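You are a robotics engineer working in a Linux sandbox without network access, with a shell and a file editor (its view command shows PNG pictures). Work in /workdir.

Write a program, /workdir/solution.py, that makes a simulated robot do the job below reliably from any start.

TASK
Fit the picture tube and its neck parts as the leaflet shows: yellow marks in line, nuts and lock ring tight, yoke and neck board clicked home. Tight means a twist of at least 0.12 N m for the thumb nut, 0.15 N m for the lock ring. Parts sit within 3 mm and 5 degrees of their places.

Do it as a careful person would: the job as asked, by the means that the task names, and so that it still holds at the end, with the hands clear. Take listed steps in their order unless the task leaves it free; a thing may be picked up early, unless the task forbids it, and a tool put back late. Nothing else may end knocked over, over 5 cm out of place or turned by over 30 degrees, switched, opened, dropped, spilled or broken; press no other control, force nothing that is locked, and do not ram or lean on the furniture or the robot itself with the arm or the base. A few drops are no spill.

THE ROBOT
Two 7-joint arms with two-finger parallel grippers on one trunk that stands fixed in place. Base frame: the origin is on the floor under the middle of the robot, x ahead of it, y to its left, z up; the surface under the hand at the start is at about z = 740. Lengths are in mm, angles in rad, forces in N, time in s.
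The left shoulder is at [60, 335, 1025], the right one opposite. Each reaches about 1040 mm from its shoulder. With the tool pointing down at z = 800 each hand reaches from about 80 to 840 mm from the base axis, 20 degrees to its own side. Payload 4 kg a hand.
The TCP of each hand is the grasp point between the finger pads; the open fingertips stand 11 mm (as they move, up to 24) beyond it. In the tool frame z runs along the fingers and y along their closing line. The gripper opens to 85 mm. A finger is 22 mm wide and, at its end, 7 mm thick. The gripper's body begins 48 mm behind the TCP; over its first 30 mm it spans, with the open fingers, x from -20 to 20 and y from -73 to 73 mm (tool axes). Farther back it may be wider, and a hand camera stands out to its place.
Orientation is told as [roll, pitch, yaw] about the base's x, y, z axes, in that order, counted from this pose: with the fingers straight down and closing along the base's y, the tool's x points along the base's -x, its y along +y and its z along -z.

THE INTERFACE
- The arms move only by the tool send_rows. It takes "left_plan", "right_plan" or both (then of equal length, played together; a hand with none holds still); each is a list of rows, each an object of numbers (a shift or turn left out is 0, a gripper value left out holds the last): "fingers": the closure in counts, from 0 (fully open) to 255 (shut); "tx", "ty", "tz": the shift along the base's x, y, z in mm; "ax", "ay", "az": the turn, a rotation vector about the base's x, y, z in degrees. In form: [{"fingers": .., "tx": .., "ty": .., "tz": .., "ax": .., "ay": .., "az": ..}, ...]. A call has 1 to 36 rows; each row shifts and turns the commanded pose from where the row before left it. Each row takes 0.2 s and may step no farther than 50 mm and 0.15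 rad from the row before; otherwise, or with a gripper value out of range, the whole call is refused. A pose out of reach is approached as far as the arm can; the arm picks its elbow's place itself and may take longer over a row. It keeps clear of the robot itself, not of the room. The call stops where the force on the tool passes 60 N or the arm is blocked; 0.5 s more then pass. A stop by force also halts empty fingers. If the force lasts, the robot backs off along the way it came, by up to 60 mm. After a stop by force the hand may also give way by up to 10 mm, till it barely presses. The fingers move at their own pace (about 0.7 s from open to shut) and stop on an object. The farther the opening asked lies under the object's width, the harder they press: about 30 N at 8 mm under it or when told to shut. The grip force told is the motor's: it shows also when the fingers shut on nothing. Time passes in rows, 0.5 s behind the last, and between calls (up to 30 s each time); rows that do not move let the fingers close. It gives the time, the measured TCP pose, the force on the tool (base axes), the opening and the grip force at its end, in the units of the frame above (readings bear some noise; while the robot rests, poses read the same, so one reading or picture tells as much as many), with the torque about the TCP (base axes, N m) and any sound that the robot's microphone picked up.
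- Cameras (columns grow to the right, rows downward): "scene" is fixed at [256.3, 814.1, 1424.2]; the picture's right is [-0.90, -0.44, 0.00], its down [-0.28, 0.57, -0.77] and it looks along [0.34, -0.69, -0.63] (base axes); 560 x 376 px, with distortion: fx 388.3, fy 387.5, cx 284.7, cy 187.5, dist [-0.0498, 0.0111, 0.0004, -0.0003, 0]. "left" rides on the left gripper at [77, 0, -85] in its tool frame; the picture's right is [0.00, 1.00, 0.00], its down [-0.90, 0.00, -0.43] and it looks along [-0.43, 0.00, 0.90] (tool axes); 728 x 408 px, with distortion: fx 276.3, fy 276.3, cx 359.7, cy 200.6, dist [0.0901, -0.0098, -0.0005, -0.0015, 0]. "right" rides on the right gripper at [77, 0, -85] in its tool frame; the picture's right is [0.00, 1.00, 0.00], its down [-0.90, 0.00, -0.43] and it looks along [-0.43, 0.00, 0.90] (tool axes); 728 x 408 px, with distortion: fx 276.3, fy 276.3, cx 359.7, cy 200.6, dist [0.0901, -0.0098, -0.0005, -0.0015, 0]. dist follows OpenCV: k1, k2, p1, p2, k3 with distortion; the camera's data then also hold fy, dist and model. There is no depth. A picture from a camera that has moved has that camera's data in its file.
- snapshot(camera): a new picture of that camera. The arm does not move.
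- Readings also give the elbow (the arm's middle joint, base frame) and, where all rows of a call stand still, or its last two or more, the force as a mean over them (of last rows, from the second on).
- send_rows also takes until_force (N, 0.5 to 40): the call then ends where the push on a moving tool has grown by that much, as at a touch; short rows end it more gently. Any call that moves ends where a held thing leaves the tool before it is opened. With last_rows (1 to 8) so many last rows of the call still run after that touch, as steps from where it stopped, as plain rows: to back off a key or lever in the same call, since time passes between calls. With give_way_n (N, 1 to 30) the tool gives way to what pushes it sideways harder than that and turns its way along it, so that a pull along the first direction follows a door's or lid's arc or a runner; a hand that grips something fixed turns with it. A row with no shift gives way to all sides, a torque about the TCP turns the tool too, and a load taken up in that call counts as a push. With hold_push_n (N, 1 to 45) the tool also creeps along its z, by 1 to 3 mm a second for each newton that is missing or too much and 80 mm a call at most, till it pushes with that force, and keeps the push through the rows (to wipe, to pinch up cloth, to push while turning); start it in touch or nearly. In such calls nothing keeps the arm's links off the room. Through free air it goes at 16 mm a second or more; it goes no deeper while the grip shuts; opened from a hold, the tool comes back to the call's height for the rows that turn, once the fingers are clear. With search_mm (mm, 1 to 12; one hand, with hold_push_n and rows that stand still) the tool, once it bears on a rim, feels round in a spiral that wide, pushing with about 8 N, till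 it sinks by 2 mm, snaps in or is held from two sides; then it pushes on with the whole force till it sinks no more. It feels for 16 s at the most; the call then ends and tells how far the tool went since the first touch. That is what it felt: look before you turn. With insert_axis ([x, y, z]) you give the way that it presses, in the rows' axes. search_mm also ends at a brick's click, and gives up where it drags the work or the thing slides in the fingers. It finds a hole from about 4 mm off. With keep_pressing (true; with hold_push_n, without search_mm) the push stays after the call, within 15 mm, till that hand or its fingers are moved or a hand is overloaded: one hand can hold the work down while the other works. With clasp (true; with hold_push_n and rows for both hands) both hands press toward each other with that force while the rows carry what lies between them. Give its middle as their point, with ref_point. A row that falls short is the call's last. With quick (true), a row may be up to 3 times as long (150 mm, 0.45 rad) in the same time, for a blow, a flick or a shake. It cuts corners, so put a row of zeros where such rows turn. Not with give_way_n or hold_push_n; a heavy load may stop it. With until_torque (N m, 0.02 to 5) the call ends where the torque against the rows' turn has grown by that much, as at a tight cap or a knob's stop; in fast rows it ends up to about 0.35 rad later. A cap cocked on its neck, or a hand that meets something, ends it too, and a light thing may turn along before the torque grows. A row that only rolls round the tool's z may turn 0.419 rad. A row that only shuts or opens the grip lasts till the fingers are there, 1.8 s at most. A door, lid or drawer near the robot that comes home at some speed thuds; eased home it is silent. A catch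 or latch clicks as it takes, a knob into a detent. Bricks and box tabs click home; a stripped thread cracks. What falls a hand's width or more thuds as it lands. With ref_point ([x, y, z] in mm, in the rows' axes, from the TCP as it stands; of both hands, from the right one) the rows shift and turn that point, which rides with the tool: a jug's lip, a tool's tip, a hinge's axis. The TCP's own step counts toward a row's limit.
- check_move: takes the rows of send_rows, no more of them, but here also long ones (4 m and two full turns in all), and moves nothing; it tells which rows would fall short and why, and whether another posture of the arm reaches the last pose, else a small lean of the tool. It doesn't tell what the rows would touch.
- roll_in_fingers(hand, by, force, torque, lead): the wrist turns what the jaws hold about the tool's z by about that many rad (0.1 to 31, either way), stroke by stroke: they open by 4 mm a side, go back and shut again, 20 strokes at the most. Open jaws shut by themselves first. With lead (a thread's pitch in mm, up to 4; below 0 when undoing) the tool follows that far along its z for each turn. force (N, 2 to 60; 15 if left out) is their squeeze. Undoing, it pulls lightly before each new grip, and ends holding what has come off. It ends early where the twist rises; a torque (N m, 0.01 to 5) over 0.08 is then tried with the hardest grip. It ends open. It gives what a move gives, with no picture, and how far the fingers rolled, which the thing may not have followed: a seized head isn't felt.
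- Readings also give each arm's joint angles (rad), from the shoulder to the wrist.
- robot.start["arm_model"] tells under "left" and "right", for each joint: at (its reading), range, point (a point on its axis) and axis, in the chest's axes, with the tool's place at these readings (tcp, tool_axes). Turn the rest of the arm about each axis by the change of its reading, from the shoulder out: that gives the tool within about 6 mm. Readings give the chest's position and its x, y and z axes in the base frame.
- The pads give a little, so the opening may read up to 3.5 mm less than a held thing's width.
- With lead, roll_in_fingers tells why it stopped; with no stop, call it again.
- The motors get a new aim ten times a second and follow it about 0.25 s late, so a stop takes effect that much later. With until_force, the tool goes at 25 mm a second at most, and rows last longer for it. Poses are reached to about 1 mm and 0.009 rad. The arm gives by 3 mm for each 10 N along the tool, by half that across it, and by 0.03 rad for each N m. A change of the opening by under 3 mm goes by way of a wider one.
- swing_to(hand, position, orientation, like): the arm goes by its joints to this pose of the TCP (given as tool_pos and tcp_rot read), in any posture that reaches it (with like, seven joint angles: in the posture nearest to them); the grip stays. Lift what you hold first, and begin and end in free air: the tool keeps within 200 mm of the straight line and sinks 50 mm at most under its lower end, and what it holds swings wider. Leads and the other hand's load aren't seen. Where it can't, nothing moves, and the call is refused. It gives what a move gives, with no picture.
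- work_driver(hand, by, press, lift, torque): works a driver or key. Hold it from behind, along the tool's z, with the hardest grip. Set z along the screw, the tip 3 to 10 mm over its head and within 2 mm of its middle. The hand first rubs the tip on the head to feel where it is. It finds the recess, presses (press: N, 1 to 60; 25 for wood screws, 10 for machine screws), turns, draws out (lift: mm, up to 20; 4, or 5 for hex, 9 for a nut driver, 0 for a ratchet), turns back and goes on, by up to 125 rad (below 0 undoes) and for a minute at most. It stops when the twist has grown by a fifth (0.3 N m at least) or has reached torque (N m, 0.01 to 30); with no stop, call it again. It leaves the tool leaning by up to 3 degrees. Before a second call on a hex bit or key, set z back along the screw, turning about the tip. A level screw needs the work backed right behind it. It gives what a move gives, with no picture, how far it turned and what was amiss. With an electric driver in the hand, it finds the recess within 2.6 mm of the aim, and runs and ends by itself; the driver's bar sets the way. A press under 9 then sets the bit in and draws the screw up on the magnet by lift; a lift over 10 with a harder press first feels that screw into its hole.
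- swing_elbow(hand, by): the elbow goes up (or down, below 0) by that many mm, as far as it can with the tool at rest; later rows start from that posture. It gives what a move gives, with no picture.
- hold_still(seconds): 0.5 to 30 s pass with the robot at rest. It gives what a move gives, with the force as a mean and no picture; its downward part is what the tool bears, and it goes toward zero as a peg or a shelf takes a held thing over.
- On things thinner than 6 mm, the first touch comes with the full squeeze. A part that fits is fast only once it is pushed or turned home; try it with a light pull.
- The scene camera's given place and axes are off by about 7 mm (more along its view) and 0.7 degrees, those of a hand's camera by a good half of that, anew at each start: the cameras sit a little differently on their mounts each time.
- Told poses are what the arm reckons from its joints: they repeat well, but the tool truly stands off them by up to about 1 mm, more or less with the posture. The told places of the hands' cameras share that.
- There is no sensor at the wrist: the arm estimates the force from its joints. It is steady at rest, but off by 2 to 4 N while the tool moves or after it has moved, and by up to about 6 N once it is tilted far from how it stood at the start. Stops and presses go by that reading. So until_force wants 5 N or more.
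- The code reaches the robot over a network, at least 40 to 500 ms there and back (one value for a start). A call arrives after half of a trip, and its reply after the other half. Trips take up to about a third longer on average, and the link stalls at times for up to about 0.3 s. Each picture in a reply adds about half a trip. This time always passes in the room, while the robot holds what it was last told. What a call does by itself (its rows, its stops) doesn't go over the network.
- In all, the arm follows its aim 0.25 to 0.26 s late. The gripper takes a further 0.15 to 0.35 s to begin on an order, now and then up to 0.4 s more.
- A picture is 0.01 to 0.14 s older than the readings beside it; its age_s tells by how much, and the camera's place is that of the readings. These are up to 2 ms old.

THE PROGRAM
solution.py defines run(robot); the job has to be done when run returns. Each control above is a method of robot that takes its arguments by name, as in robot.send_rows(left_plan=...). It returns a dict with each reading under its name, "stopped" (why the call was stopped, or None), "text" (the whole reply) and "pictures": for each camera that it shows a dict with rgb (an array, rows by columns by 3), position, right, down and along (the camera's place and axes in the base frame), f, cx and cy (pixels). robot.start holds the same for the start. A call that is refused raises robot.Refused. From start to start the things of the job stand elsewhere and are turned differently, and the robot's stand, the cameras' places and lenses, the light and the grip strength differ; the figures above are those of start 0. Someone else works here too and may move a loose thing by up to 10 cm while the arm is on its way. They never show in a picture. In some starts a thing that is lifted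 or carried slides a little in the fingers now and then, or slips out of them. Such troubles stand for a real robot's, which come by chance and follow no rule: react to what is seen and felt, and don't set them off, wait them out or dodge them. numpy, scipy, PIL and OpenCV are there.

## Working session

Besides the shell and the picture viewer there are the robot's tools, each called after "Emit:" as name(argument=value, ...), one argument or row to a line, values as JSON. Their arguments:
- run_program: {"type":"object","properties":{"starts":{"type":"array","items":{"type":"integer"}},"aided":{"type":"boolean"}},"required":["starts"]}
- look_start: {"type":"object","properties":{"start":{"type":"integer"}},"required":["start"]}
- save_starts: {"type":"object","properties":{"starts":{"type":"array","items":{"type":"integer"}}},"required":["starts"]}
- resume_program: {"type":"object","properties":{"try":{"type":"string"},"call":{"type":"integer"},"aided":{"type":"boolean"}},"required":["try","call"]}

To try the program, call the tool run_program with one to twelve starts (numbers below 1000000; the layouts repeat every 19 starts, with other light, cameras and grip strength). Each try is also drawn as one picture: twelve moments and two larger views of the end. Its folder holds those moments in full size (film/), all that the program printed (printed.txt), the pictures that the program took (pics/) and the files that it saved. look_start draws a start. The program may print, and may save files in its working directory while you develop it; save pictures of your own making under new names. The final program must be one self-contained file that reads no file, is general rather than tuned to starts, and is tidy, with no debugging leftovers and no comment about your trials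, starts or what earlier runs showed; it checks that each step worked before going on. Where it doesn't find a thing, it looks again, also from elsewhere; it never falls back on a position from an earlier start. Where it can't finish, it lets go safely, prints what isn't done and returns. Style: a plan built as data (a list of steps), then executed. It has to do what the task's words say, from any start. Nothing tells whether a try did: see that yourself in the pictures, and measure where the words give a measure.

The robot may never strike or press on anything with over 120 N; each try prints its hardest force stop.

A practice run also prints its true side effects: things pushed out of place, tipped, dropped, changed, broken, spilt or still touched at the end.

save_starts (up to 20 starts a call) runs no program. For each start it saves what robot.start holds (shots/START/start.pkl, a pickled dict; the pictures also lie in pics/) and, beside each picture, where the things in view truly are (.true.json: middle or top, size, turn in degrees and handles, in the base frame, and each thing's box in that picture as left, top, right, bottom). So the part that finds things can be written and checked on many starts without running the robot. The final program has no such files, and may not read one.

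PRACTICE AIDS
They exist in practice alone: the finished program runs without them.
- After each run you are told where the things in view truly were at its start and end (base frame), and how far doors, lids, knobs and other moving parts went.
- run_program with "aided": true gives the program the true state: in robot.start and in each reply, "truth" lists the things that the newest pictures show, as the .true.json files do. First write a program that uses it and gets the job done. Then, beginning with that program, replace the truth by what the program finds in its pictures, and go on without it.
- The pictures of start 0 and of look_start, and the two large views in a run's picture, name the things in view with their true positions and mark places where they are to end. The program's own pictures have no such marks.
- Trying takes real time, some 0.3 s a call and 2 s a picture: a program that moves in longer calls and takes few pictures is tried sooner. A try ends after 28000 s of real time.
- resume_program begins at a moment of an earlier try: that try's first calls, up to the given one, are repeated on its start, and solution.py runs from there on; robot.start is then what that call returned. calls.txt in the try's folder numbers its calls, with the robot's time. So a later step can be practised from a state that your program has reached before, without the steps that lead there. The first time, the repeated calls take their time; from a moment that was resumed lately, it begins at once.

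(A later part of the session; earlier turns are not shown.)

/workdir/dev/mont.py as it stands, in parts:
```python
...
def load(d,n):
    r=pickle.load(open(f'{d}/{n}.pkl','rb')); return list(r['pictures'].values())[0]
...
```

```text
truly, at the start (base frame, mm): television front middle [426.0, -107.0, 760.0], turned 93.0 degrees; picture tube middle [536.0, 230.0, 846.0], turned -78.0 degrees; purple magnet ring middle [391.0, -306.0, 758.0], turned 80.0 degrees; purple magnet ring middle [449.0, -404.0, 758.0], turned -100.0 degrees; white magnet ring middle [330.0, -306.0, 758.0], turned 92.0 degrees; white magnet ring middle [390.0, -404.0, 758.0], turned -88.0 degrees; green magnet ring middle [331.0, -404.0, 758.0], turned -76.0 degrees; green magnet ring middle [449.0, -306.0, 758.0], turned 104.0 degrees; thumb nut middle [356.0, 99.0, 747.0], turned 100.0 degrees; thumb nut middle [405.0, 289.0, 757.0], turned -170.0 degrees; thumb nut middle [423.0, 54.0, 749.0], turned -78.0 degrees; thumb nut middle [641.0, 32.0, 749.0], turned 156.0 degrees; deflection yoke middle [622.0, -209.0, 777.0], turned -180.0 degrees; lock ring middle [467.0, -482.0, 746.0], turned -160.0 degrees; neck board middle [567.0, -465.0, 754.0], turned -20.0 degrees; ring board middle [460.0, -355.0, 749.0], turned -90.0 degrees
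truly, at the end (base frame, mm): television front middle [426.0, -107.0, 760.0], turned 93.0 degrees; picture tube middle [536.0, 230.0, 846.0], turned -78.0 degrees; purple magnet ring middle [391.0, -306.0, 758.0], turned 80.0 degrees; purple magnet ring middle [449.0, -404.0, 758.0], turned -100.0 degrees; white magnet ring middle [330.0, -306.0, 758.0], turned 92.0 degrees; white magnet ring middle [390.0, -404.0, 758.0], turned -88.0 degrees; green magnet ring middle [331.0, -404.0, 758.0], turned -76.0 degrees; green magnet ring middle [449.0, -306.0, 758.0], turned 104.0 degrees; thumb nut middle [356.0, 99.0, 747.0], turned 100.0 degrees; thumb nut middle [405.0, 289.0, 757.0], turned -170.0 degrees; thumb nut middle [423.0, 54.0, 749.0], turned -78.0 degrees; thumb nut middle [641.0, 32.0, 749.0], turned 156.0 degrees; deflection yoke middle [622.0, -209.0, 777.0], turned -180.0 degrees; lock ring middle [467.0, -482.0, 746.0], turned -160.0 degrees; neck board middle [567.0, -465.0, 754.0], turned -20.0 degrees; cartridge fuse middle [550.0, 500.0, 764.0], turned -90.0 degrees
s right [ 539.7 -419.4 1080.1] [-0.18  0.43  0.    1.2   0.    1.52  1.76] [231.9, -368.0, 1406.9] 15.7 False
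s left [ 540.1  419.2 1079.1] [-0.2   0.43 -0.02  1.2   0.01  1.51  1.75] [229.9, 368.9, 1408.0] 20.6 False
s left [ 539.9  249.7 1079.6] [ 0.11  0.43 -0.09  1.2   0.04  1.51  1.38] [233.9, 316.0, 1408.1] 22.8 False
s left [ 539.4   85.  1079.2] [ 0.41  0.57 -0.13  0.97  0.07  1.6   1.06] [271.1, 245.1, 1379.1] 24.9 False
cal0 left [ 425.1 -108.1  979.8] [ 0.66  0.72 -0.46  1.08  0.3   1.4   1.91] [282.9, 166.0, 1342.1] 28.5 False
cal1 left [ 425.4 -107.6  979.6] [ 0.89  0.67  0.03  1.11 -0.02  1.36  0.02] [230.2, 131.0, 1354.0] 33.1 False
cal2 left [ 425.  -107.4  979.3] [ 1.13  0.7   0.52  1.12 -0.33  1.4  -1.87] [182.9, 86.0, 1345.1] 37.5 False
park left [ 428.6  519.8 1079.6] [-0.89  0.29 -0.56  1.45  0.15  1.44  1.9 ] [130.0, 425.8, 1428.1] 43.2 False
s right [ 540.2 -249.8 1080.2] [ 0.12  0.42 -0.07  1.21  0.03  1.51  1.38] [232.1, -314.0, 1408.0] 45.4 False
s right [ 541.   -86.9 1080.1] [ 0.41  0.56 -0.12  0.98  0.06  1.59  1.06] [268.0, -244.8, 1380.0] 48.5 False
cal0 right [ 427.9 -107.6  980.1] [ 0.26  0.38 -0.39  1.64  0.15  1.15  1.97] [209.8, -297.0, 1417.1] 52.2 False
cal1 right [ 428.  -108.5  980.7] [ 0.56  0.35  0.02  1.65 -0.    1.14  0.03] [184.1, -259.1, 1421.0] 56.8 False
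cal2 right [ 428.  -108.   979.4] [ 0.87  0.37  0.47  1.66 -0.18  1.16 -1.89] [164.1, -215.8, 1416.1] 61.1 False

start 26: the program ran to its end; ended at 41 s after 29 calls; force stops 0; side effects: none; picture: runs/015_start26/film.png
truly, at the start (base frame, mm): television front middle [495.0, 4.0, 760.0], turned 100.0 degrees; picture tube middle [596.0, 375.0, 843.0], turned 84.0 degrees; purple magnet ring middle [441.0, -206.0, 758.0], turned 80.0 degrees; purple magnet ring middle [499.0, -304.0, 758.0], turned -100.0 degrees; white magnet ring middle [380.0, -206.0, 758.0], turned 92.0 degrees; white magnet ring middle [440.0, -304.0, 758.0], turned -88.0 degrees; green magnet ring middle [381.0, -304.0, 758.0], turned -76.0 degrees; green magnet ring middle [499.0, -206.0, 758.0], turned 104.0 degrees; thumb nut middle [364.0, -1.0, 749.0], turned -41.0 degrees; thumb nut middle [665.0, 198.0, 757.0], turned 32.0 degrees; thumb nut middle [446.0, 443.0, 749.0], turned -179.0 degrees; thumb nut middle [487.0, 258.0, 757.0], turned 0.0 degrees; deflection yoke middle [685.0, -157.0, 781.0], turned -171.0 degrees; lock ring middle [563.0, -378.0, 746.0], turned 9.0 degrees; neck board middle [428.0, -413.0, 754.0], turned 80.0 degrees; ring board middle [510.0, -255.0, 749.0], turned -90.0 degrees
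truly, at the end (base frame, mm): television front middle [495.0, 4.0, 760.0], turned 100.0 degrees; picture tube middle [596.0, 375.0, 843.0], turned 84.0 degrees; purple magnet ring middle [441.0, -206.0, 758.0], turned 80.0 degrees; purple magnet ring middle [499.0, -304.0, 758.0], turned -100.0 degrees; white magnet ring middle [380.0, -206.0, 758.0], turned 92.0 degrees; white magnet ring middle [440.0, -304.0, 758.0], turned -88.0 degrees; green magnet ring middle [381.0, -304.0, 758.0], turned -76.0 degrees; green magnet ring middle [499.0, -206.0, 758.0], turned 104.0 degrees; thumb nut middle [364.0, -1.0, 749.0], turned -41.0 degrees; thumb nut middle [665.0, 198.0, 757.0], turned 32.0 degrees; thumb nut middle [446.0, 443.0, 749.0], turned -179.0 degrees; thumb nut middle [487.0, 258.0, 757.0], turned 0.0 degrees; deflection yoke middle [685.0, -157.0, 781.0], turned -171.0 degrees; lock ring middle [563.0, -378.0, 746.0], turned 9.0 degrees; neck board middle [428.0, -413.0, 754.0], turned 80.0 degrees; ring board middle [510.0, -255.0, 749.0], turned -90.0 degrees
s right [ 540.2 -419.6 1080. ] [-0.21  0.43 -0.03  1.2   0.01  1.51  1.75] [229.0, -371.1, 1408.0] 5.7 False
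s left [ 539.9  420.1 1080.2] [-0.21  0.43 -0.04  1.2   0.01  1.51  1.75] [230.0, 371.9, 1408.0] 9.5 False
s left [ 539.6  248.6 1079.2] [ 0.1   0.43 -0.11  1.21  0.05  1.51  1.37] [233.9, 317.9, 1408.0] 11.0 False
s left [ 540.3   84.8 1079.4] [ 0.4   0.57 -0.15  0.97  0.08  1.6   1.05] [270.7, 246.1, 1379.0] 12.5 False
cal0 left [494.3   3.4 979. ] [ 0.43  0.64 -0.4   1.22  0.24  1.32  1.93] [289.1, 230.1, 1362.9] 14.9 False
cal1 left [495.1   3.4 979.7] [ 0.68  0.61  0.07  1.22 -0.04  1.32  0.05] [250.9, 183.0, 1369.9] 18.6 False
cal2 left [495.1   2.9 979.8] [ 0.95  0.64  0.58  1.25 -0.34  1.35 -1.83] [213.0, 127.0, 1360.1] 22.5 False
park left [ 429.   520.8 1078.1] [-0.24  0.25  0.32  1.47 -0.08  1.43  2.14] [162.1, 361.1, 1432.0] 27.6 False
s right [ 539.7 -250.5 1079.7] [ 0.11  0.43 -0.1   1.2   0.05  1.52  1.37] [234.0, -317.1, 1408.2] 29.1 False
s right [ 539.6  -85.1 1079.9] [ 0.41  0.57 -0.14  0.97  0.08  1.61  1.05] [271.0, -245.1, 1379.0] 30.6 False
cal0 right [494.8   3.7 979.8] [ 0.45  0.66 -0.39  1.19  0.24  1.35  1.93] [292.0, -223.8, 1359.2] 33.0 False
cal1 right [494.8   3.8 980.7] [ 0.69  0.62  0.07  1.2  -0.05  1.33  0.04] [252.2, -178.1, 1366.9] 36.9 False
cal2 right [494.4   3.7 980.3] [ 0.95  0.65  0.57  1.23 -0.35  1.35 -1.84] [214.0, -124.0, 1358.2] 40.6 False

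start 27: the program ran to its end; ended at 43 s after 29 calls; force stops 0; side effects: none; picture: runs/015_start27/film.png
truly, at the start (base frame, mm): television front middle [577.0, 35.0, 760.0], turned -175.0 degrees; picture tube middle [616.0, 237.0, 843.0], turned 17.0 degrees; purple magnet ring middle [441.0, -156.0, 758.0], turned 80.0 degrees; purple magnet ring middle [499.0, -254.0, 758.0], turned -100.0 degrees; white magnet ring middle [380.0, -156.0, 758.0], turned 92.0 degrees; white magnet ring middle [440.0, -254.0, 758.0], turned -88.0 degrees; green magnet ring middle [381.0, -254.0, 758.0], turned -76.0 degrees; green magnet ring middle [499.0, -156.0, 758.0], turned 104.0 degrees; thumb nut middle [398.0, 99.0, 749.0], turned -84.0 degrees; thumb nut middle [348.0, 362.0, 749.0], turned -28.0 degrees; thumb nut middle [355.0, -34.0, 749.0], turned -138.0 degrees; thumb nut middle [394.0, 414.0, 757.0], turned 124.0 degrees; deflection yoke middle [642.0, -293.0, 785.0], turned 90.0 degrees; lock ring middle [715.0, -124.0, 746.0], turned 75.0 degrees; neck board middle [445.0, -355.0, 754.0], turned -62.0 degrees; ring board middle [510.0, -205.0, 749.0], turned -90.0 degrees
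truly, at the end (base frame, mm): television front middle [577.0, 35.0, 760.0], turned -175.0 degrees; picture tube middle [616.0, 237.0, 843.0], turned 17.0 degrees; purple magnet ring middle [441.0, -156.0, 758.0], turned 80.0 degrees; purple magnet ring middle [499.0, -254.0, 758.0], turned -100.0 degrees; white magnet ring middle [380.0, -156.0, 758.0], turned 92.0 degrees; white magnet ring middle [440.0, -254.0, 758.0], turned -88.0 degrees; green magnet ring middle [381.0, -254.0, 758.0], turned -76.0 degrees; green magnet ring middle [499.0, -156.0, 758.0], turned 104.0 degrees; thumb nut middle [398.0, 99.0, 749.0], turned -84.0 degrees; thumb nut middle [348.0, 362.0, 749.0], turned -28.0 degrees; thumb nut middle [355.0, -34.0, 749.0], turned -138.0 degrees; thumb nut middle [394.0, 414.0, 757.0], turned 124.0 degrees; deflection yoke middle [642.0, -293.0, 785.0], turned 90.0 degrees; lock ring middle [715.0, -124.0, 746.0], turned 75.0 degrees; neck board middle [445.0, -355.0, 754.0], turned -62.0 degrees; ring board middle [510.0, -205.0, 749.0], turned -90.0 degrees
s right [ 540.  -420.1 1079.7] [-0.21  0.43 -0.03  1.2   0.01  1.51  1.75] [230.1, -370.9, 1408.1] 6.4 False
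s left [ 539.9  420.1 1080.7] [-0.22  0.43 -0.05  1.2   0.02  1.52  1.74] [230.0, 373.0, 1407.1] 10.0 False
s left [ 539.8  249.  1080.5] [ 0.09  0.43 -0.12  1.2   0.05  1.51  1.37] [234.1, 318.9, 1407.9] 11.5 False
s left [ 540.4   86.  1081. ] [ 0.41  0.57 -0.12  0.97  0.06  1.6   1.07] [270.1, 245.0, 1380.1] 13.8 False
cal0 left [577.1  35.2 980.4] [ 0.37  0.77 -0.34  0.96  0.24  1.45  1.97] [334.0, 229.0, 1328.0] 16.9 False
cal1 left [576.1  35.  981.4] [ 0.56  0.74  0.1   0.98 -0.07  1.43  0.05] [303.2, 184.1, 1335.9] 20.6 False
cal2 left [576.3  35.1 980.7] [ 0.76  0.77  0.56  1.   -0.38  1.46 -1.86] [278.0, 132.0, 1324.9] 24.3 False
park left [ 428.5  520.8 1078.8] [-0.34  0.25  0.19  1.47 -0.05  1.43  2.11] [157.0, 370.1, 1431.9] 29.6 False
s right [ 540.  -250.  1080.8] [ 0.1   0.43 -0.1   1.2   0.04  1.51  1.37] [233.0, -317.0, 1407.9] 31.1 False
s right [ 539.8  -84.9 1079.8] [ 0.41  0.57 -0.14  0.97  0.08  1.61  1.04] [271.0, -245.0, 1379.1] 32.6 False
cal0 right [576.8  34.6 980.2] [ 0.5   0.89 -0.36  0.73  0.28  1.56  1.97] [346.9, -179.1, 1293.1] 35.2 False
cal1 right [576.6  35.  980.1] [ 0.63  0.86  0.07  0.74 -0.05  1.54  0.02] [319.9, -146.1, 1299.0] 39.1 False
cal2 right [576.6  34.4 980.1] [ 0.76  0.86  0.44  0.78 -0.33  1.55 -1.94] [296.0, -111.8, 1297.0] 42.8 False

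start 29: the program ran to its end; ended at 52 s after 29 calls; force stops 0; side effects: none; picture: runs/015_start29/film.png
truly, at the start (base frame, mm): television front middle [522.0, 7.0, 760.0], turned -25.0 degrees; picture tube middle [587.0, 375.0, 843.0], turned -52.0 degrees; purple magnet ring middle [391.0, -206.0, 758.0], turned 80.0 degrees; purple magnet ring middle [449.0, -304.0, 758.0], turned -100.0 degrees; white magnet ring middle [330.0, -206.0, 758.0], turned 92.0 degrees; white magnet ring middle [390.0, -304.0, 758.0], turned -88.0 degrees; green magnet ring middle [331.0, -304.0, 758.0], turned -76.0 degrees; green magnet ring middle [449.0, -206.0, 758.0], turned 104.0 degrees; thumb nut middle [284.0, 160.0, 749.0], turned -142.0 degrees; thumb nut middle [290.0, 444.0, 749.0], turned 105.0 degrees; thumb nut middle [320.0, 283.0, 749.0], turned 19.0 degrees; thumb nut middle [320.0, 4.0, 749.0], turned 116.0 degrees; deflection yoke middle [541.0, -198.0, 785.0], turned 5.0 degrees; lock ring middle [324.0, -99.0, 746.0], turned -33.0 degrees; neck board middle [594.0, -285.0, 762.0], turned -93.0 degrees; tube board middle [470.0, 280.0, 747.0], turned -90.0 degrees
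truly, at the end (base frame, mm): television front middle [522.0, 7.0, 760.0], turned -25.0 degrees; picture tube middle [587.0, 375.0, 843.0], turned -52.0 degrees; purple magnet ring middle [391.0, -206.0, 758.0], turned 80.0 degrees; purple magnet ring middle [449.0, -304.0, 758.0], turned -100.0 degrees; white magnet ring middle [330.0, -206.0, 758.0], turned 92.0 degrees; white magnet ring middle [390.0, -304.0, 758.0], turned -88.0 degrees; green magnet ring middle [331.0, -304.0, 758.0], turned -76.0 degrees; green magnet ring middle [449.0, -206.0, 758.0], turned 104.0 degrees; thumb nut middle [284.0, 160.0, 749.0], turned -142.0 degrees; thumb nut middle [290.0, 444.0, 749.0], turned 105.0 degrees; thumb nut middle [320.0, 283.0, 749.0], turned 19.0 degrees; thumb nut middle [320.0, 4.0, 749.0], turned 116.0 degrees; deflection yoke middle [541.0, -198.0, 785.0], turned 5.0 degrees; lock ring middle [324.0, -99.0, 746.0], turned -33.0 degrees; neck board middle [594.0, -285.0, 762.0], turned -93.0 degrees; picture tube leaflet middle [818.0, 50.0, 873.0], turned -86.0 degrees
s right [ 539.9 -420.  1079.7] [-0.21  0.43 -0.03  1.2   0.02  1.51  1.75] [230.1, -370.9, 1408.0] 6.6 False
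s left [ 539.6  419.5 1079.1] [-0.2   0.43 -0.02  1.2   0.01  1.51  1.75] [231.1, 370.0, 1407.0] 11.7 False
s left [ 539.4  249.  1079.3] [ 0.11  0.42 -0.1   1.21  0.04  1.5   1.37] [231.9, 317.1, 1409.0] 14.0 False
s left [ 539.8   84.3 1079.4] [ 0.41  0.57 -0.14  0.98  0.08  1.6   1.05] [270.1, 246.2, 1380.0] 16.3 False
cal0 left [522.    6.3 979.1] [ 0.43  0.69 -0.37  1.13  0.24  1.36  1.95] [303.9, 225.1, 1351.8] 19.6 False
cal1 left [521.6   6.7 979.5] [ 0.66  0.66  0.09  1.14 -0.06  1.35  0.05] [267.2, 178.0, 1358.0] 24.1 False
cal2 left [521.8   6.5 979.5] [ 0.9   0.69  0.58  1.15 -0.37  1.4  -1.84] [235.1, 122.0, 1345.9] 28.7 False
park left [ 429.   519.2 1078. ] [-0.26  0.25  0.29  1.48 -0.08  1.43  2.13] [159.9, 362.0, 1431.9] 34.6 False
s right [ 540.  -249.2 1080.3] [ 0.1   0.43 -0.1   1.2   0.05  1.52  1.37] [234.1, -317.0, 1408.1] 36.9 False
s right [ 539.9  -85.  1080.3] [ 0.4   0.57 -0.14  0.97  0.08  1.61  1.05] [271.2, -246.1, 1379.0] 39.2 False
cal0 right [522.1   7.2 980.4] [ 0.46  0.71 -0.37  1.07  0.24  1.4   1.94] [309.1, -215.0, 1344.0] 42.5 False
cal1 right [522.    6.4 980.8] [ 0.67  0.67  0.08  1.1  -0.06  1.37  0.04] [269.9, -172.1, 1353.0] 47.0 False
cal2 right [521.7   7.1 980. ] [ 0.9   0.71  0.57  1.11 -0.37  1.41 -1.85] [236.2, -116.1, 1341.0] 51.5 False

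start 11: the program ran to its end; ended at 54 s after 29 calls; force stops 0; side effects: none; picture: runs/015_start11/film.png
truly, at the start (base frame, mm): television front middle [617.0, -40.0, 760.0], turned 113.0 degrees; picture tube middle [680.0, 283.0, 846.0], turned 20.0 degrees; purple magnet ring middle [491.0, -256.0, 758.0], turned 80.0 degrees; purple magnet ring middle [549.0, -354.0, 758.0], turned -100.0 degrees; white magnet ring middle [430.0, -256.0, 758.0], turned 92.0 degrees; white magnet ring middle [490.0, -354.0, 758.0], turned -88.0 degrees; green magnet ring middle [431.0, -354.0, 758.0], turned -76.0 degrees; green magnet ring middle [549.0, -256.0, 758.0], turned 104.0 degrees; thumb nut middle [459.0, 252.0, 747.0], turned 95.0 degrees; thumb nut middle [543.0, 316.0, 757.0], turned 56.0 degrees; thumb nut middle [432.0, 368.0, 749.0], turned 92.0 degrees; thumb nut middle [424.0, 25.0, 749.0], turned -98.0 degrees; deflection yoke middle [537.0, -468.0, 777.0], turned 92.0 degrees; lock ring middle [400.0, -182.0, 746.0], turned 116.0 degrees; neck board middle [682.0, -418.0, 754.0], turned -129.0 degrees; ring board middle [560.0, -305.0, 749.0], turned -90.0 degrees
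truly, at the end (base frame, mm): television front middle [617.0, -40.0, 760.0], turned 113.0 degrees; picture tube middle [680.0, 283.0, 846.0], turned 20.0 degrees; purple magnet ring middle [491.0, -256.0, 758.0], turned 80.0 degrees; purple magnet ring middle [549.0, -354.0, 758.0], turned -100.0 degrees; white magnet ring middle [430.0, -256.0, 758.0], turned 92.0 degrees; white magnet ring middle [490.0, -354.0, 758.0], turned -88.0 degrees; green magnet ring middle [431.0, -354.0, 758.0], turned -76.0 degrees; green magnet ring middle [549.0, -256.0, 758.0], turned 104.0 degrees; thumb nut middle [459.0, 252.0, 747.0], turned 95.0 degrees; thumb nut middle [543.0, 316.0, 757.0], turned 56.0 degrees; thumb nut middle [432.0, 368.0, 749.0], turned 92.0 degrees; thumb nut middle [424.0, 25.0, 749.0], turned -98.0 degrees; deflection yoke middle [537.0, -468.0, 777.0], turned 92.0 degrees; lock ring middle [400.0, -182.0, 746.0], turned 116.0 degrees; neck board middle [682.0, -418.0, 754.0], turned -129.0 degrees; picture tube leaflet middle [926.0, -15.0, 873.0], turned -97.0 degrees
s right [ 539.5 -420.2 1079.8] [-0.2   0.43 -0.02  1.2   0.01  1.51  1.75] [230.0, -370.0, 1407.0] 15.9 False
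s left [ 540.7  420.1 1079. ] [-0.21  0.43 -0.03  1.19  0.01  1.52  1.75] [232.1, 372.1, 1406.9] 20.1 False
s left [ 540.3  249.1 1079.6] [ 0.1   0.43 -0.1   1.2   0.04  1.51  1.37] [235.0, 318.0, 1407.0] 21.8 False
s left [ 540.9   84.2 1078.9] [ 0.4   0.57 -0.14  0.98  0.08  1.59  1.05] [271.1, 246.0, 1379.0] 23.5 False
cal0 left [591.9 -22.1 979.2] [ 0.47  0.91 -0.35  0.69  0.27  1.58  2.  ] [356.1, 185.0, 1285.9] 26.1 False
cal1 left [591.9 -22.7 979.6] [ 0.59  0.87  0.02  0.71 -0.02  1.55  0.02] [331.1, 155.1, 1293.9] 30.3 False
cal2 left [591.2 -22.4 980.2] [ 0.72  0.89  0.43  0.72 -0.32  1.58 -1.95] [311.0, 117.9, 1288.0] 34.3 False
park left [ 430.8  521.  1078. ] [-0.44  0.25  0.06  1.46 -0.03  1.43  2.07] [153.0, 380.1, 1431.9] 39.8 False
s right [ 540.7 -249.7 1079.9] [ 0.11  0.43 -0.09  1.2   0.04  1.51  1.38] [234.9, -316.0, 1407.0] 41.5 False
s right [ 540.3  -84.8 1080.1] [ 0.41  0.57 -0.13  0.97  0.07  1.61  1.05] [271.0, -243.9, 1379.0] 43.2 False
cal0 right [617.2 -39.8 980.3] [ 0.37  0.87 -0.32  0.76  0.24  1.54  2.  ] [360.0, -221.1, 1299.1] 45.7 False
cal1 right [617.3 -39.9 979.9] [ 0.5   0.84  0.07  0.77 -0.05  1.53  0.04] [338.1, -183.0, 1304.0] 49.6 False
cal2 right [616.9 -40.1 980. ] [ 0.65  0.86  0.49  0.8  -0.36  1.55 -1.92] [318.8, -141.0, 1298.1] 53.5 False

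start 12: the program ran to its end; ended at 40 s after 29 calls; force stops 0; side effects: none; picture: runs/015_start12/film.png
truly, at the start (base frame, mm): television front middle [451.0, 131.0, 760.0], turned 4.0 degrees; picture tube middle [601.0, 390.0, 843.0], turned 157.0 degrees; purple magnet ring middle [391.0, -106.0, 758.0], turned 80.0 degrees; purple magnet ring middle [449.0, -204.0, 758.0], turned -100.0 degrees; white magnet ring middle [330.0, -106.0, 758.0], turned 92.0 degrees; white magnet ring middle [390.0, -204.0, 758.0], turned -88.0 degrees; green magnet ring middle [331.0, -204.0, 758.0], turned -76.0 degrees; green magnet ring middle [449.0, -106.0, 758.0], turned 104.0 degrees; thumb nut middle [343.0, 524.0, 749.0], turned -119.0 degrees; thumb nut middle [316.0, 441.0, 749.0], turned -2.0 degrees; thumb nut middle [378.0, 487.0, 749.0], turned -86.0 degrees; thumb nut middle [635.0, 122.0, 749.0], turned 102.0 degrees; deflection yoke middle [535.0, -269.0, 781.0], turned -35.0 degrees; lock ring middle [642.0, 5.0, 746.0], turned 51.0 degrees; neck board middle [327.0, -319.0, 754.0], turned -142.0 degrees; ring board middle [460.0, -155.0, 749.0], turned -90.0 degrees
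truly, at the end (base frame, mm): television front middle [451.0, 131.0, 760.0], turned 4.0 degrees; picture tube middle [601.0, 390.0, 843.0], turned 157.0 degrees; purple magnet ring middle [391.0, -106.0, 758.0], turned 80.0 degrees; purple magnet ring middle [449.0, -204.0, 758.0], turned -100.0 degrees; white magnet ring middle [330.0, -106.0, 758.0], turned 92.0 degrees; white magnet ring middle [390.0, -204.0, 758.0], turned -88.0 degrees; green magnet ring middle [331.0, -204.0, 758.0], turned -76.0 degrees; green magnet ring middle [449.0, -106.0, 758.0], turned 104.0 degrees; thumb nut middle [343.0, 524.0, 749.0], turned -119.0 degrees; thumb nut middle [316.0, 441.0, 749.0], turned -2.0 degrees; thumb nut middle [378.0, 487.0, 749.0], turned -86.0 degrees; thumb nut middle [635.0, 122.0, 749.0], turned 102.0 degrees; deflection yoke middle [535.0, -269.0, 781.0], turned -35.0 degrees; lock ring middle [642.0, 5.0, 746.0], turned 51.0 degrees; neck board middle [327.0, -319.0, 754.0], turned -142.0 degrees; tube board middle [470.0, 380.0, 747.0], turned -90.0 degrees
s right [ 540.4 -420.1 1079.6] [-0.21  0.43 -0.05  1.2   0.02  1.51  1.74] [230.0, -373.0, 1407.0] 5.2 False
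s left [ 540.1  420.4 1079.7] [-0.21  0.43 -0.03  1.2   0.02  1.51  1.75] [230.2, 371.0, 1407.0] 9.4 False
s left [ 539.6  249.8 1080.7] [ 0.11  0.43 -0.1   1.2   0.05  1.51  1.37] [233.0, 316.9, 1408.0] 10.8 False
s left [ 539.5   85.1 1079.6] [ 0.4   0.57 -0.14  0.97  0.08  1.61  1.05] [270.9, 246.0, 1379.1] 12.4 False
cal0 left [450.8 132.  980.2] [ 0.22  0.39 -0.36  1.61  0.15  1.16  1.97] [217.1, 301.0, 1413.9] 14.7 False
cal1 left [451.  131.9 980.3] [ 0.51  0.37  0.06  1.62 -0.03  1.16  0.04] [194.9, 261.1, 1417.0] 18.4 False
cal2 left [450.9 131.2 980.6] [ 0.84  0.39  0.53  1.64 -0.21  1.17 -1.88] [173.0, 215.0, 1414.0] 22.2 False
park left [ 429.9  520.4 1078.8] [-0.23  0.25  0.33  1.47 -0.08  1.43  2.13] [162.9, 360.1, 1432.0] 27.4 False
s right [ 539.  -249.5 1080.2] [ 0.09  0.43 -0.12  1.2   0.05  1.51  1.36] [234.1, -318.8, 1408.1] 28.8 False
s right [ 539.3  -85.2 1080.4] [ 0.4   0.57 -0.16  0.97  0.09  1.61  1.04] [271.9, -246.9, 1378.9] 30.2 False
cal0 right [450.4 131.1 980.1] [ 0.69  0.81 -0.43  0.91  0.3   1.48  1.94] [296.0, -140.7, 1317.0] 32.9 False
cal1 right [450.3 130.9 980.5] [ 0.87  0.76  0.    0.93 -0.    1.44  0.  ] [252.0, -112.0, 1329.1] 36.5 False
cal2 right [450.8 130.7 980.4] [ 1.06  0.79  0.47  0.94 -0.33  1.48 -1.91] [213.1, -72.1, 1320.0] 40.2 False

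start 13: the program ran to its end; ended at 50 s after 29 calls; force stops 0; side effects: none; picture: runs/015_start13/film.png
truly, at the start (base frame, mm): television front middle [600.0, 110.0, 760.0], turned -90.0 degrees; picture tube middle [609.0, 451.0, 846.0], turned -153.0 degrees; purple magnet ring middle [491.0, -106.0, 758.0], turned 80.0 degrees; purple magnet ring middle [549.0, -204.0, 758.0], turned -100.0 degrees; white magnet ring middle [430.0, -106.0, 758.0], turned 92.0 degrees; white magnet ring middle [490.0, -204.0, 758.0], turned -88.0 degrees; green magnet ring middle [431.0, -204.0, 758.0], turned -76.0 degrees; green magnet ring middle [549.0, -106.0, 758.0], turned 104.0 degrees; thumb nut middle [457.0, 326.0, 757.0], turned 144.0 degrees; thumb nut middle [707.0, 265.0, 749.0], turned 14.0 degrees; thumb nut middle [382.0, 185.0, 749.0], turned -23.0 degrees; thumb nut middle [448.0, 275.0, 749.0], turned -160.0 degrees; deflection yoke middle [767.0, 187.0, 777.0], turned 100.0 degrees; lock ring middle [569.0, -294.0, 746.0], turned 151.0 degrees; neck board middle [679.0, -56.0, 759.0], turned 0.0 degrees; ring board middle [560.0, -155.0, 749.0], turned -90.0 degrees
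truly, at the end (base frame, mm): television front middle [600.0, 110.0, 760.0], turned -90.0 degrees; picture tube middle [609.0, 451.0, 846.0], turned -153.0 degrees; purple magnet ring middle [491.0, -106.0, 758.0], turned 80.0 degrees; white magnet ring middle [430.0, -106.0, 758.0], turned 92.0 degrees; green magnet ring middle [549.0, -106.0, 758.0], turned 104.0 degrees; thumb nut middle [457.0, 326.0, 757.0], turned 144.0 degrees; thumb nut middle [707.0, 265.0, 749.0], turned 14.0 degrees; thumb nut middle [382.0, 185.0, 749.0], turned -23.0 degrees; thumb nut middle [448.0, 275.0, 749.0], turned -160.0 degrees; deflection yoke middle [767.0, 187.0, 777.0], turned 100.0 degrees; lock ring middle [569.0, -294.0, 746.0], turned 151.0 degrees; neck board middle [679.0, -56.0, 759.0], turned 0.0 degrees; ring board middle [560.0, -155.0, 749.0], turned -90.0 degrees; tube board middle [556.0, 394.0, 747.0], turned -87.0 degrees; pilot bulb middle [650.0, 610.0, 765.0], turned -90.0 degrees; picture tube leaflet middle [938.0, 185.0, 873.0], turned -85.0 degrees
s right [ 540.1 -420.4 1080.5] [-0.22  0.43 -0.04  1.2   0.01  1.51  1.75] [228.8, -373.0, 1408.0] 5.3 False
s left [ 539.9  419.9 1080.5] [-0.2   0.43 -0.01  1.2   0.    1.51  1.75] [229.1, 369.0, 1407.9] 13.8 False
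s left [ 539.7  250.  1080.2] [ 0.12  0.42 -0.08  1.21  0.04  1.51  1.38] [232.0, 315.7, 1408.9] 15.6 False
s left [ 540.    85.3 1079.2] [ 0.41  0.57 -0.13  0.98  0.07  1.6   1.05] [269.0, 244.7, 1379.9] 17.4 False
cal0 left [600.1 110.7 979.6] [ 0.24  0.73 -0.32  1.03  0.21  1.41  1.97] [333.1, 270.0, 1339.1] 19.8 False
cal1 left [600.5 110.8 980.2] [ 0.46  0.71  0.16  1.04 -0.11  1.4   0.06] [307.9, 214.1, 1343.8] 23.7 False
cal2 left [600.1 109.8 979.7] [ 0.68  0.75  0.64  1.06 -0.42  1.44 -1.84] [290.0, 153.9, 1329.9] 27.6 False
park left [ 430.   520.5 1080.8] [-0.33  0.25  0.21  1.46 -0.06  1.44  2.11] [157.0, 369.0, 1432.2] 33.4 False
s right [ 539.6 -250.7 1080.1] [ 0.09  0.43 -0.11  1.2   0.05  1.51  1.37] [234.0, -318.9, 1407.8] 35.9 False
s right [ 539.8  -85.2 1079.4] [ 0.4   0.57 -0.15  0.97  0.09  1.61  1.04] [272.0, -245.9, 1378.9] 37.6 False
cal0 right [553.4  71.4 978.7] [ 0.58  0.89 -0.34  0.72  0.27  1.56  1.98] [336.9, -157.0, 1290.0] 40.5 False
cal1 right [553.6  71.2 980.2] [ 0.69  0.88  0.03  0.71 -0.02  1.56  0.01] [313.1, -129.0, 1294.1] 44.7 False
cal2 right [553.9  71.8 979.8] [ 0.81  0.88  0.4   0.74 -0.3   1.56 -1.96] [288.0, -99.1, 1292.0] 49.4 False

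start 16: the program ran to its end; ended at 51 s after 29 calls; force stops 0; side effects: none; picture: runs/015_start16/film.png
truly, at the start (base frame, mm): television front middle [570.0, -135.0, 760.0], turned -13.0 degrees; picture tube middle [587.0, 85.0, 843.0], turned -98.0 degrees; purple magnet ring middle [491.0, -306.0, 758.0], turned 80.0 degrees; purple magnet ring middle [549.0, -404.0, 758.0], turned -100.0 degrees; white magnet ring middle [430.0, -306.0, 758.0], turned 92.0 degrees; white magnet ring middle [490.0, -404.0, 758.0], turned -88.0 degrees; green magnet ring middle [431.0, -404.0, 758.0], turned -76.0 degrees; green magnet ring middle [549.0, -306.0, 758.0], turned 104.0 degrees; thumb nut middle [453.0, 19.0, 749.0], turned -146.0 degrees; thumb nut middle [384.0, -5.0, 749.0], turned -139.0 degrees; thumb nut middle [402.0, -131.0, 749.0], turned -18.0 degrees; thumb nut middle [588.0, 288.0, 749.0], turned -173.0 degrees; deflection yoke middle [685.0, -355.0, 785.0], turned -75.0 degrees; lock ring middle [436.0, -508.0, 746.0], turned 93.0 degrees; neck board middle [634.0, -454.0, 759.0], turned -47.0 degrees; ring board middle [560.0, -355.0, 749.0], turned -90.0 degrees
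truly, at the end (base frame, mm): television front middle [570.0, -135.0, 760.0], turned -13.0 degrees; picture tube middle [587.0, 85.0, 843.0], turned -98.0 degrees; purple magnet ring middle [491.0, -306.0, 758.0], turned 80.0 degrees; purple magnet ring middle [549.0, -404.0, 758.0], turned -100.0 degrees; white magnet ring middle [430.0, -306.0, 758.0], turned 92.0 degrees; white magnet ring middle [490.0, -404.0, 758.0], turned -88.0 degrees; green magnet ring middle [431.0, -404.0, 758.0], turned -76.0 degrees; green magnet ring middle [549.0, -306.0, 758.0], turned 104.0 degrees; thumb nut middle [453.0, 19.0, 749.0], turned -146.0 degrees; thumb nut middle [384.0, -5.0, 749.0], turned -139.0 degrees; thumb nut middle [402.0, -131.0, 749.0], turned -18.0 degrees; thumb nut middle [588.0, 288.0, 749.0], turned -173.0 degrees; deflection yoke middle [685.0, -355.0, 785.0], turned -75.0 degrees; lock ring middle [436.0, -508.0, 746.0], turned 93.0 degrees; neck board middle [634.0, -454.0, 759.0], turned -47.0 degrees; ring board middle [560.0, -355.0, 749.0], turned -90.0 degrees
s right [ 540.3 -419.8 1080. ] [-0.21  0.43 -0.05  1.19  0.02  1.52  1.74] [231.0, -373.1, 1407.1] 14.9 False
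s left [ 539.7  419.7 1080.1] [-0.19  0.43 -0.02  1.2   0.01  1.52  1.75] [231.2, 368.8, 1407.0] 18.9 False
s left [ 539.4  248.9 1079.9] [ 0.12  0.43 -0.09  1.2   0.04  1.52  1.38] [234.0, 315.0, 1408.1] 20.6 False
s left [ 539.3   84.6 1079.6] [ 0.41  0.57 -0.13  0.98  0.07  1.6   1.05] [269.0, 244.1, 1380.0] 22.3 False
cal0 left [ 532.7 -101.3  980.2] [ 0.63  0.92 -0.37  0.67  0.29  1.59  1.98] [332.0, 138.9, 1283.0] 25.0 False
cal1 left [ 532.7 -101.3  980. ] [ 0.73  0.89 -0.01  0.69  0.    1.57  0.  ] [306.0, 115.2, 1289.9] 28.7 False
cal2 left [ 532.2 -101.3  980.2] [ 0.85  0.89  0.36  0.71 -0.28  1.57 -1.97] [280.0, 88.0, 1290.0] 32.7 False
park left [ 429.5  520.5 1080.7] [-0.91  0.3  -0.6   1.44  0.18  1.45  1.88] [130.0, 430.9, 1426.9] 37.6 False
s right [ 539.8 -249.6 1079.4] [ 0.09  0.42 -0.12  1.21  0.05  1.5   1.36] [232.0, -318.9, 1409.1] 39.2 False
s right [ 539.7  -84.7 1080. ] [ 0.41  0.56 -0.13  0.98  0.07  1.59  1.05] [268.0, -245.0, 1380.9] 40.7 False
cal0 right [ 569.9 -135.1  979.2] [ 0.18  0.64 -0.33  1.21  0.19  1.32  1.98] [304.9, -289.9, 1364.1] 42.8 False
cal1 right [ 569.9 -135.2  980.4] [ 0.46  0.61  0.17  1.22 -0.1   1.31  0.09] [279.1, -227.9, 1369.2] 46.8 False
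cal2 right [ 570.1 -135.1  980. ] [ 0.71  0.67  0.67  1.23 -0.4   1.38 -1.79] [264.1, -161.7, 1353.0] 50.5 False

start 17: the program ran to its end; ended at 42 s after 29 calls; force stops 0; side effects: none; picture: runs/015_start17/film.png
truly, at the start (base frame, mm): television front middle [544.0, -43.0, 760.0], turned -171.0 degrees; picture tube middle [708.0, 327.0, 841.0], turned 91.0 degrees; purple magnet ring middle [491.0, -206.0, 758.0], turned 80.0 degrees; purple magnet ring middle [549.0, -304.0, 758.0], turned -100.0 degrees; white magnet ring middle [430.0, -206.0, 758.0], turned 92.0 degrees; white magnet ring middle [490.0, -304.0, 758.0], turned -88.0 degrees; green magnet ring middle [431.0, -304.0, 758.0], turned -76.0 degrees; green magnet ring middle [549.0, -206.0, 758.0], turned 104.0 degrees; thumb nut middle [487.0, 176.0, 749.0], turned -150.0 degrees; thumb nut middle [632.0, 111.0, 749.0], turned 122.0 degrees; thumb nut middle [442.0, 171.0, 749.0], turned -155.0 degrees; thumb nut middle [379.0, 150.0, 749.0], turned 142.0 degrees; deflection yoke middle [525.0, -418.0, 777.0], turned -19.0 degrees; lock ring middle [741.0, 71.0, 746.0], turned -39.0 degrees; neck board middle [665.0, -344.0, 762.0], turned 143.0 degrees; ring board middle [560.0, -255.0, 749.0], turned -90.0 degrees
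truly, at the end (base frame, mm): television front middle [544.0, -43.0, 760.0], turned -171.0 degrees; picture tube middle [708.0, 327.0, 841.0], turned 91.0 degrees; purple magnet ring middle [549.0, -304.0, 758.0], turned -100.0 degrees; white magnet ring middle [490.0, -304.0, 758.0], turned -88.0 degrees; green magnet ring middle [431.0, -304.0, 758.0], turned -76.0 degrees; thumb nut middle [487.0, 176.0, 749.0], turned -150.0 degrees; thumb nut middle [632.0, 111.0, 749.0], turned 122.0 degrees; thumb nut middle [442.0, 171.0, 749.0], turned -155.0 degrees; thumb nut middle [379.0, 150.0, 749.0], turned 142.0 degrees; deflection yoke middle [525.0, -418.0, 777.0], turned -19.0 degrees; lock ring middle [741.0, 71.0, 746.0], turned -39.0 degrees; neck board middle [665.0, -344.0, 762.0], turned 143.0 degrees; ring board middle [560.0, -255.0, 749.0], turned -90.0 degrees; pilot bulb middle [650.0, 510.0, 765.0], turned -90.0 degrees; cartridge fuse middle [650.0, 600.0, 764.0], turned -90.0 degrees; picture tube leaflet middle [912.0, 64.0, 873.0], turned -88.0 degrees
s right [ 540.2 -420.1 1080.4] [-0.22  0.43 -0.05  1.2   0.02  1.51  1.74] [229.0, -373.0, 1407.9] 6.8 False
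s left [ 540.1  418.8 1080.2] [-0.2   0.43 -0.03  1.2   0.01  1.51  1.75] [230.0, 370.1, 1408.2] 11.0 False
s left [ 540.3  248.9 1080. ] [ 0.11  0.43 -0.1   1.2   0.04  1.51  1.37] [234.0, 315.9, 1408.0] 12.4 False
s left [ 540.1   84.2 1078.9] [ 0.41  0.57 -0.14  0.97  0.08  1.6   1.05] [271.0, 245.1, 1379.0] 13.9 False
cal0 left [543.7 -44.1 979.7] [ 0.51  0.83 -0.38  0.86  0.28  1.5   1.96] [331.0, 183.9, 1312.0] 16.4 False
cal1 left [543.4 -43.6 980. ] [ 0.68  0.78  0.07  0.89 -0.05  1.46  0.04] [294.0, 147.0, 1323.1] 20.1 False
cal2 left [543.9 -44.  979.3] [ 0.85  0.81  0.49  0.89 -0.35  1.51 -1.9 ] [268.1, 103.0, 1311.9] 23.8 False
park left [ 428.7  520.1 1079. ] [-0.52  0.25 -0.05  1.46  0.01  1.43  2.04] [148.1, 385.9, 1432.1] 28.9 False
s right [ 540.  -249.3 1079.6] [ 0.09  0.43 -0.12  1.2   0.05  1.52  1.36] [235.9, -319.0, 1407.0] 30.4 False
s right [ 540.   -85.1 1079.3] [ 0.41  0.58 -0.13  0.97  0.07  1.61  1.05] [271.0, -244.0, 1378.0] 31.9 False
cal0 right [544.4 -43.5 979.6] [ 0.35  0.69 -0.37  1.12  0.24  1.37  1.95] [311.0, -243.0, 1351.1] 34.1 False
cal1 right [544.1 -43.4 979.8] [ 0.59  0.65  0.13  1.15 -0.08  1.35  0.06] [274.3, -191.1, 1359.1] 38.0 False
cal2 right [543.4 -43.8 979.7] [ 0.84  0.69  0.62  1.16 -0.39  1.4  -1.83] [246.0, -131.0, 1346.1] 41.7 False
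```

```bash
cd /workdir; ls -la --time-style=full-iso runs/015*/survey.pkl
```

```text
-rw-r--r-- 1 agent agent 14044285 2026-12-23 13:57:24.062201153 +0000 runs/015_start11/survey.pkl
-rw-r--r-- 1 agent agent 14044788 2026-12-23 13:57:12.582200604 +0000 runs/015_start12/survey.pkl
-rw-r--r-- 1 agent agent 14044656 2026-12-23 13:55:42.530196299 +0000 runs/015_start13/survey.pkl
-rw-r--r-- 1 agent agent 14044237 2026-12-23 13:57:19.130200917 +0000 runs/015_start16/survey.pkl
-rw-r--r-- 1 agent agent 14044235 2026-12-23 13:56:22.974198232 +0000 runs/015_start17/survey.pkl
-rw-r--r-- 1 agent agent 14044244 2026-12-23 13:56:40.662199078 +0000 runs/015_start21/survey.pkl
-rw-r--r-- 1 agent agent 14044311 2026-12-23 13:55:48.334196576 +0000 runs/015_start22/survey.pkl
-rw-r--r-- 1 agent agent 14044318 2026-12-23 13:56:35.890198850 +0000 runs/015_start24/survey.pkl
-rw-r--r-- 1 agent agent 14044252 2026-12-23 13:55:53.806196838 +0000 runs/015_start25/survey.pkl
-rw-r--r-- 1 agent agent 14044536 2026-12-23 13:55:34.482195914 +0000 runs/015_start26/survey.pkl
-rw-r--r-- 1 agent agent 14044449 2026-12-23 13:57:09.358200450 +0000 runs/015_start27/survey.pkl
-rw-r--r-- 1 agent agent 14044434 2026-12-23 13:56:28.998198520 +0000 runs/015_start29/survey.pkl
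```

```bash
cd /workdir; python3 -c "
import cv2,numpy as np,pickle
ims=[]
for s in (22,11):
    d=pickle.load(open(f'runs/015_start{s}/survey.pkl','rb'))
    ims+=[d['views'][k]['picture']['rgb'][:,:,::-1] for k in (2,8,5)]
cv2.imwrite('dev/v.png',np.hstack([np.vstack(ims[:3]),np.vstack(ims[3:])]))"
```

```text
(no output)
```

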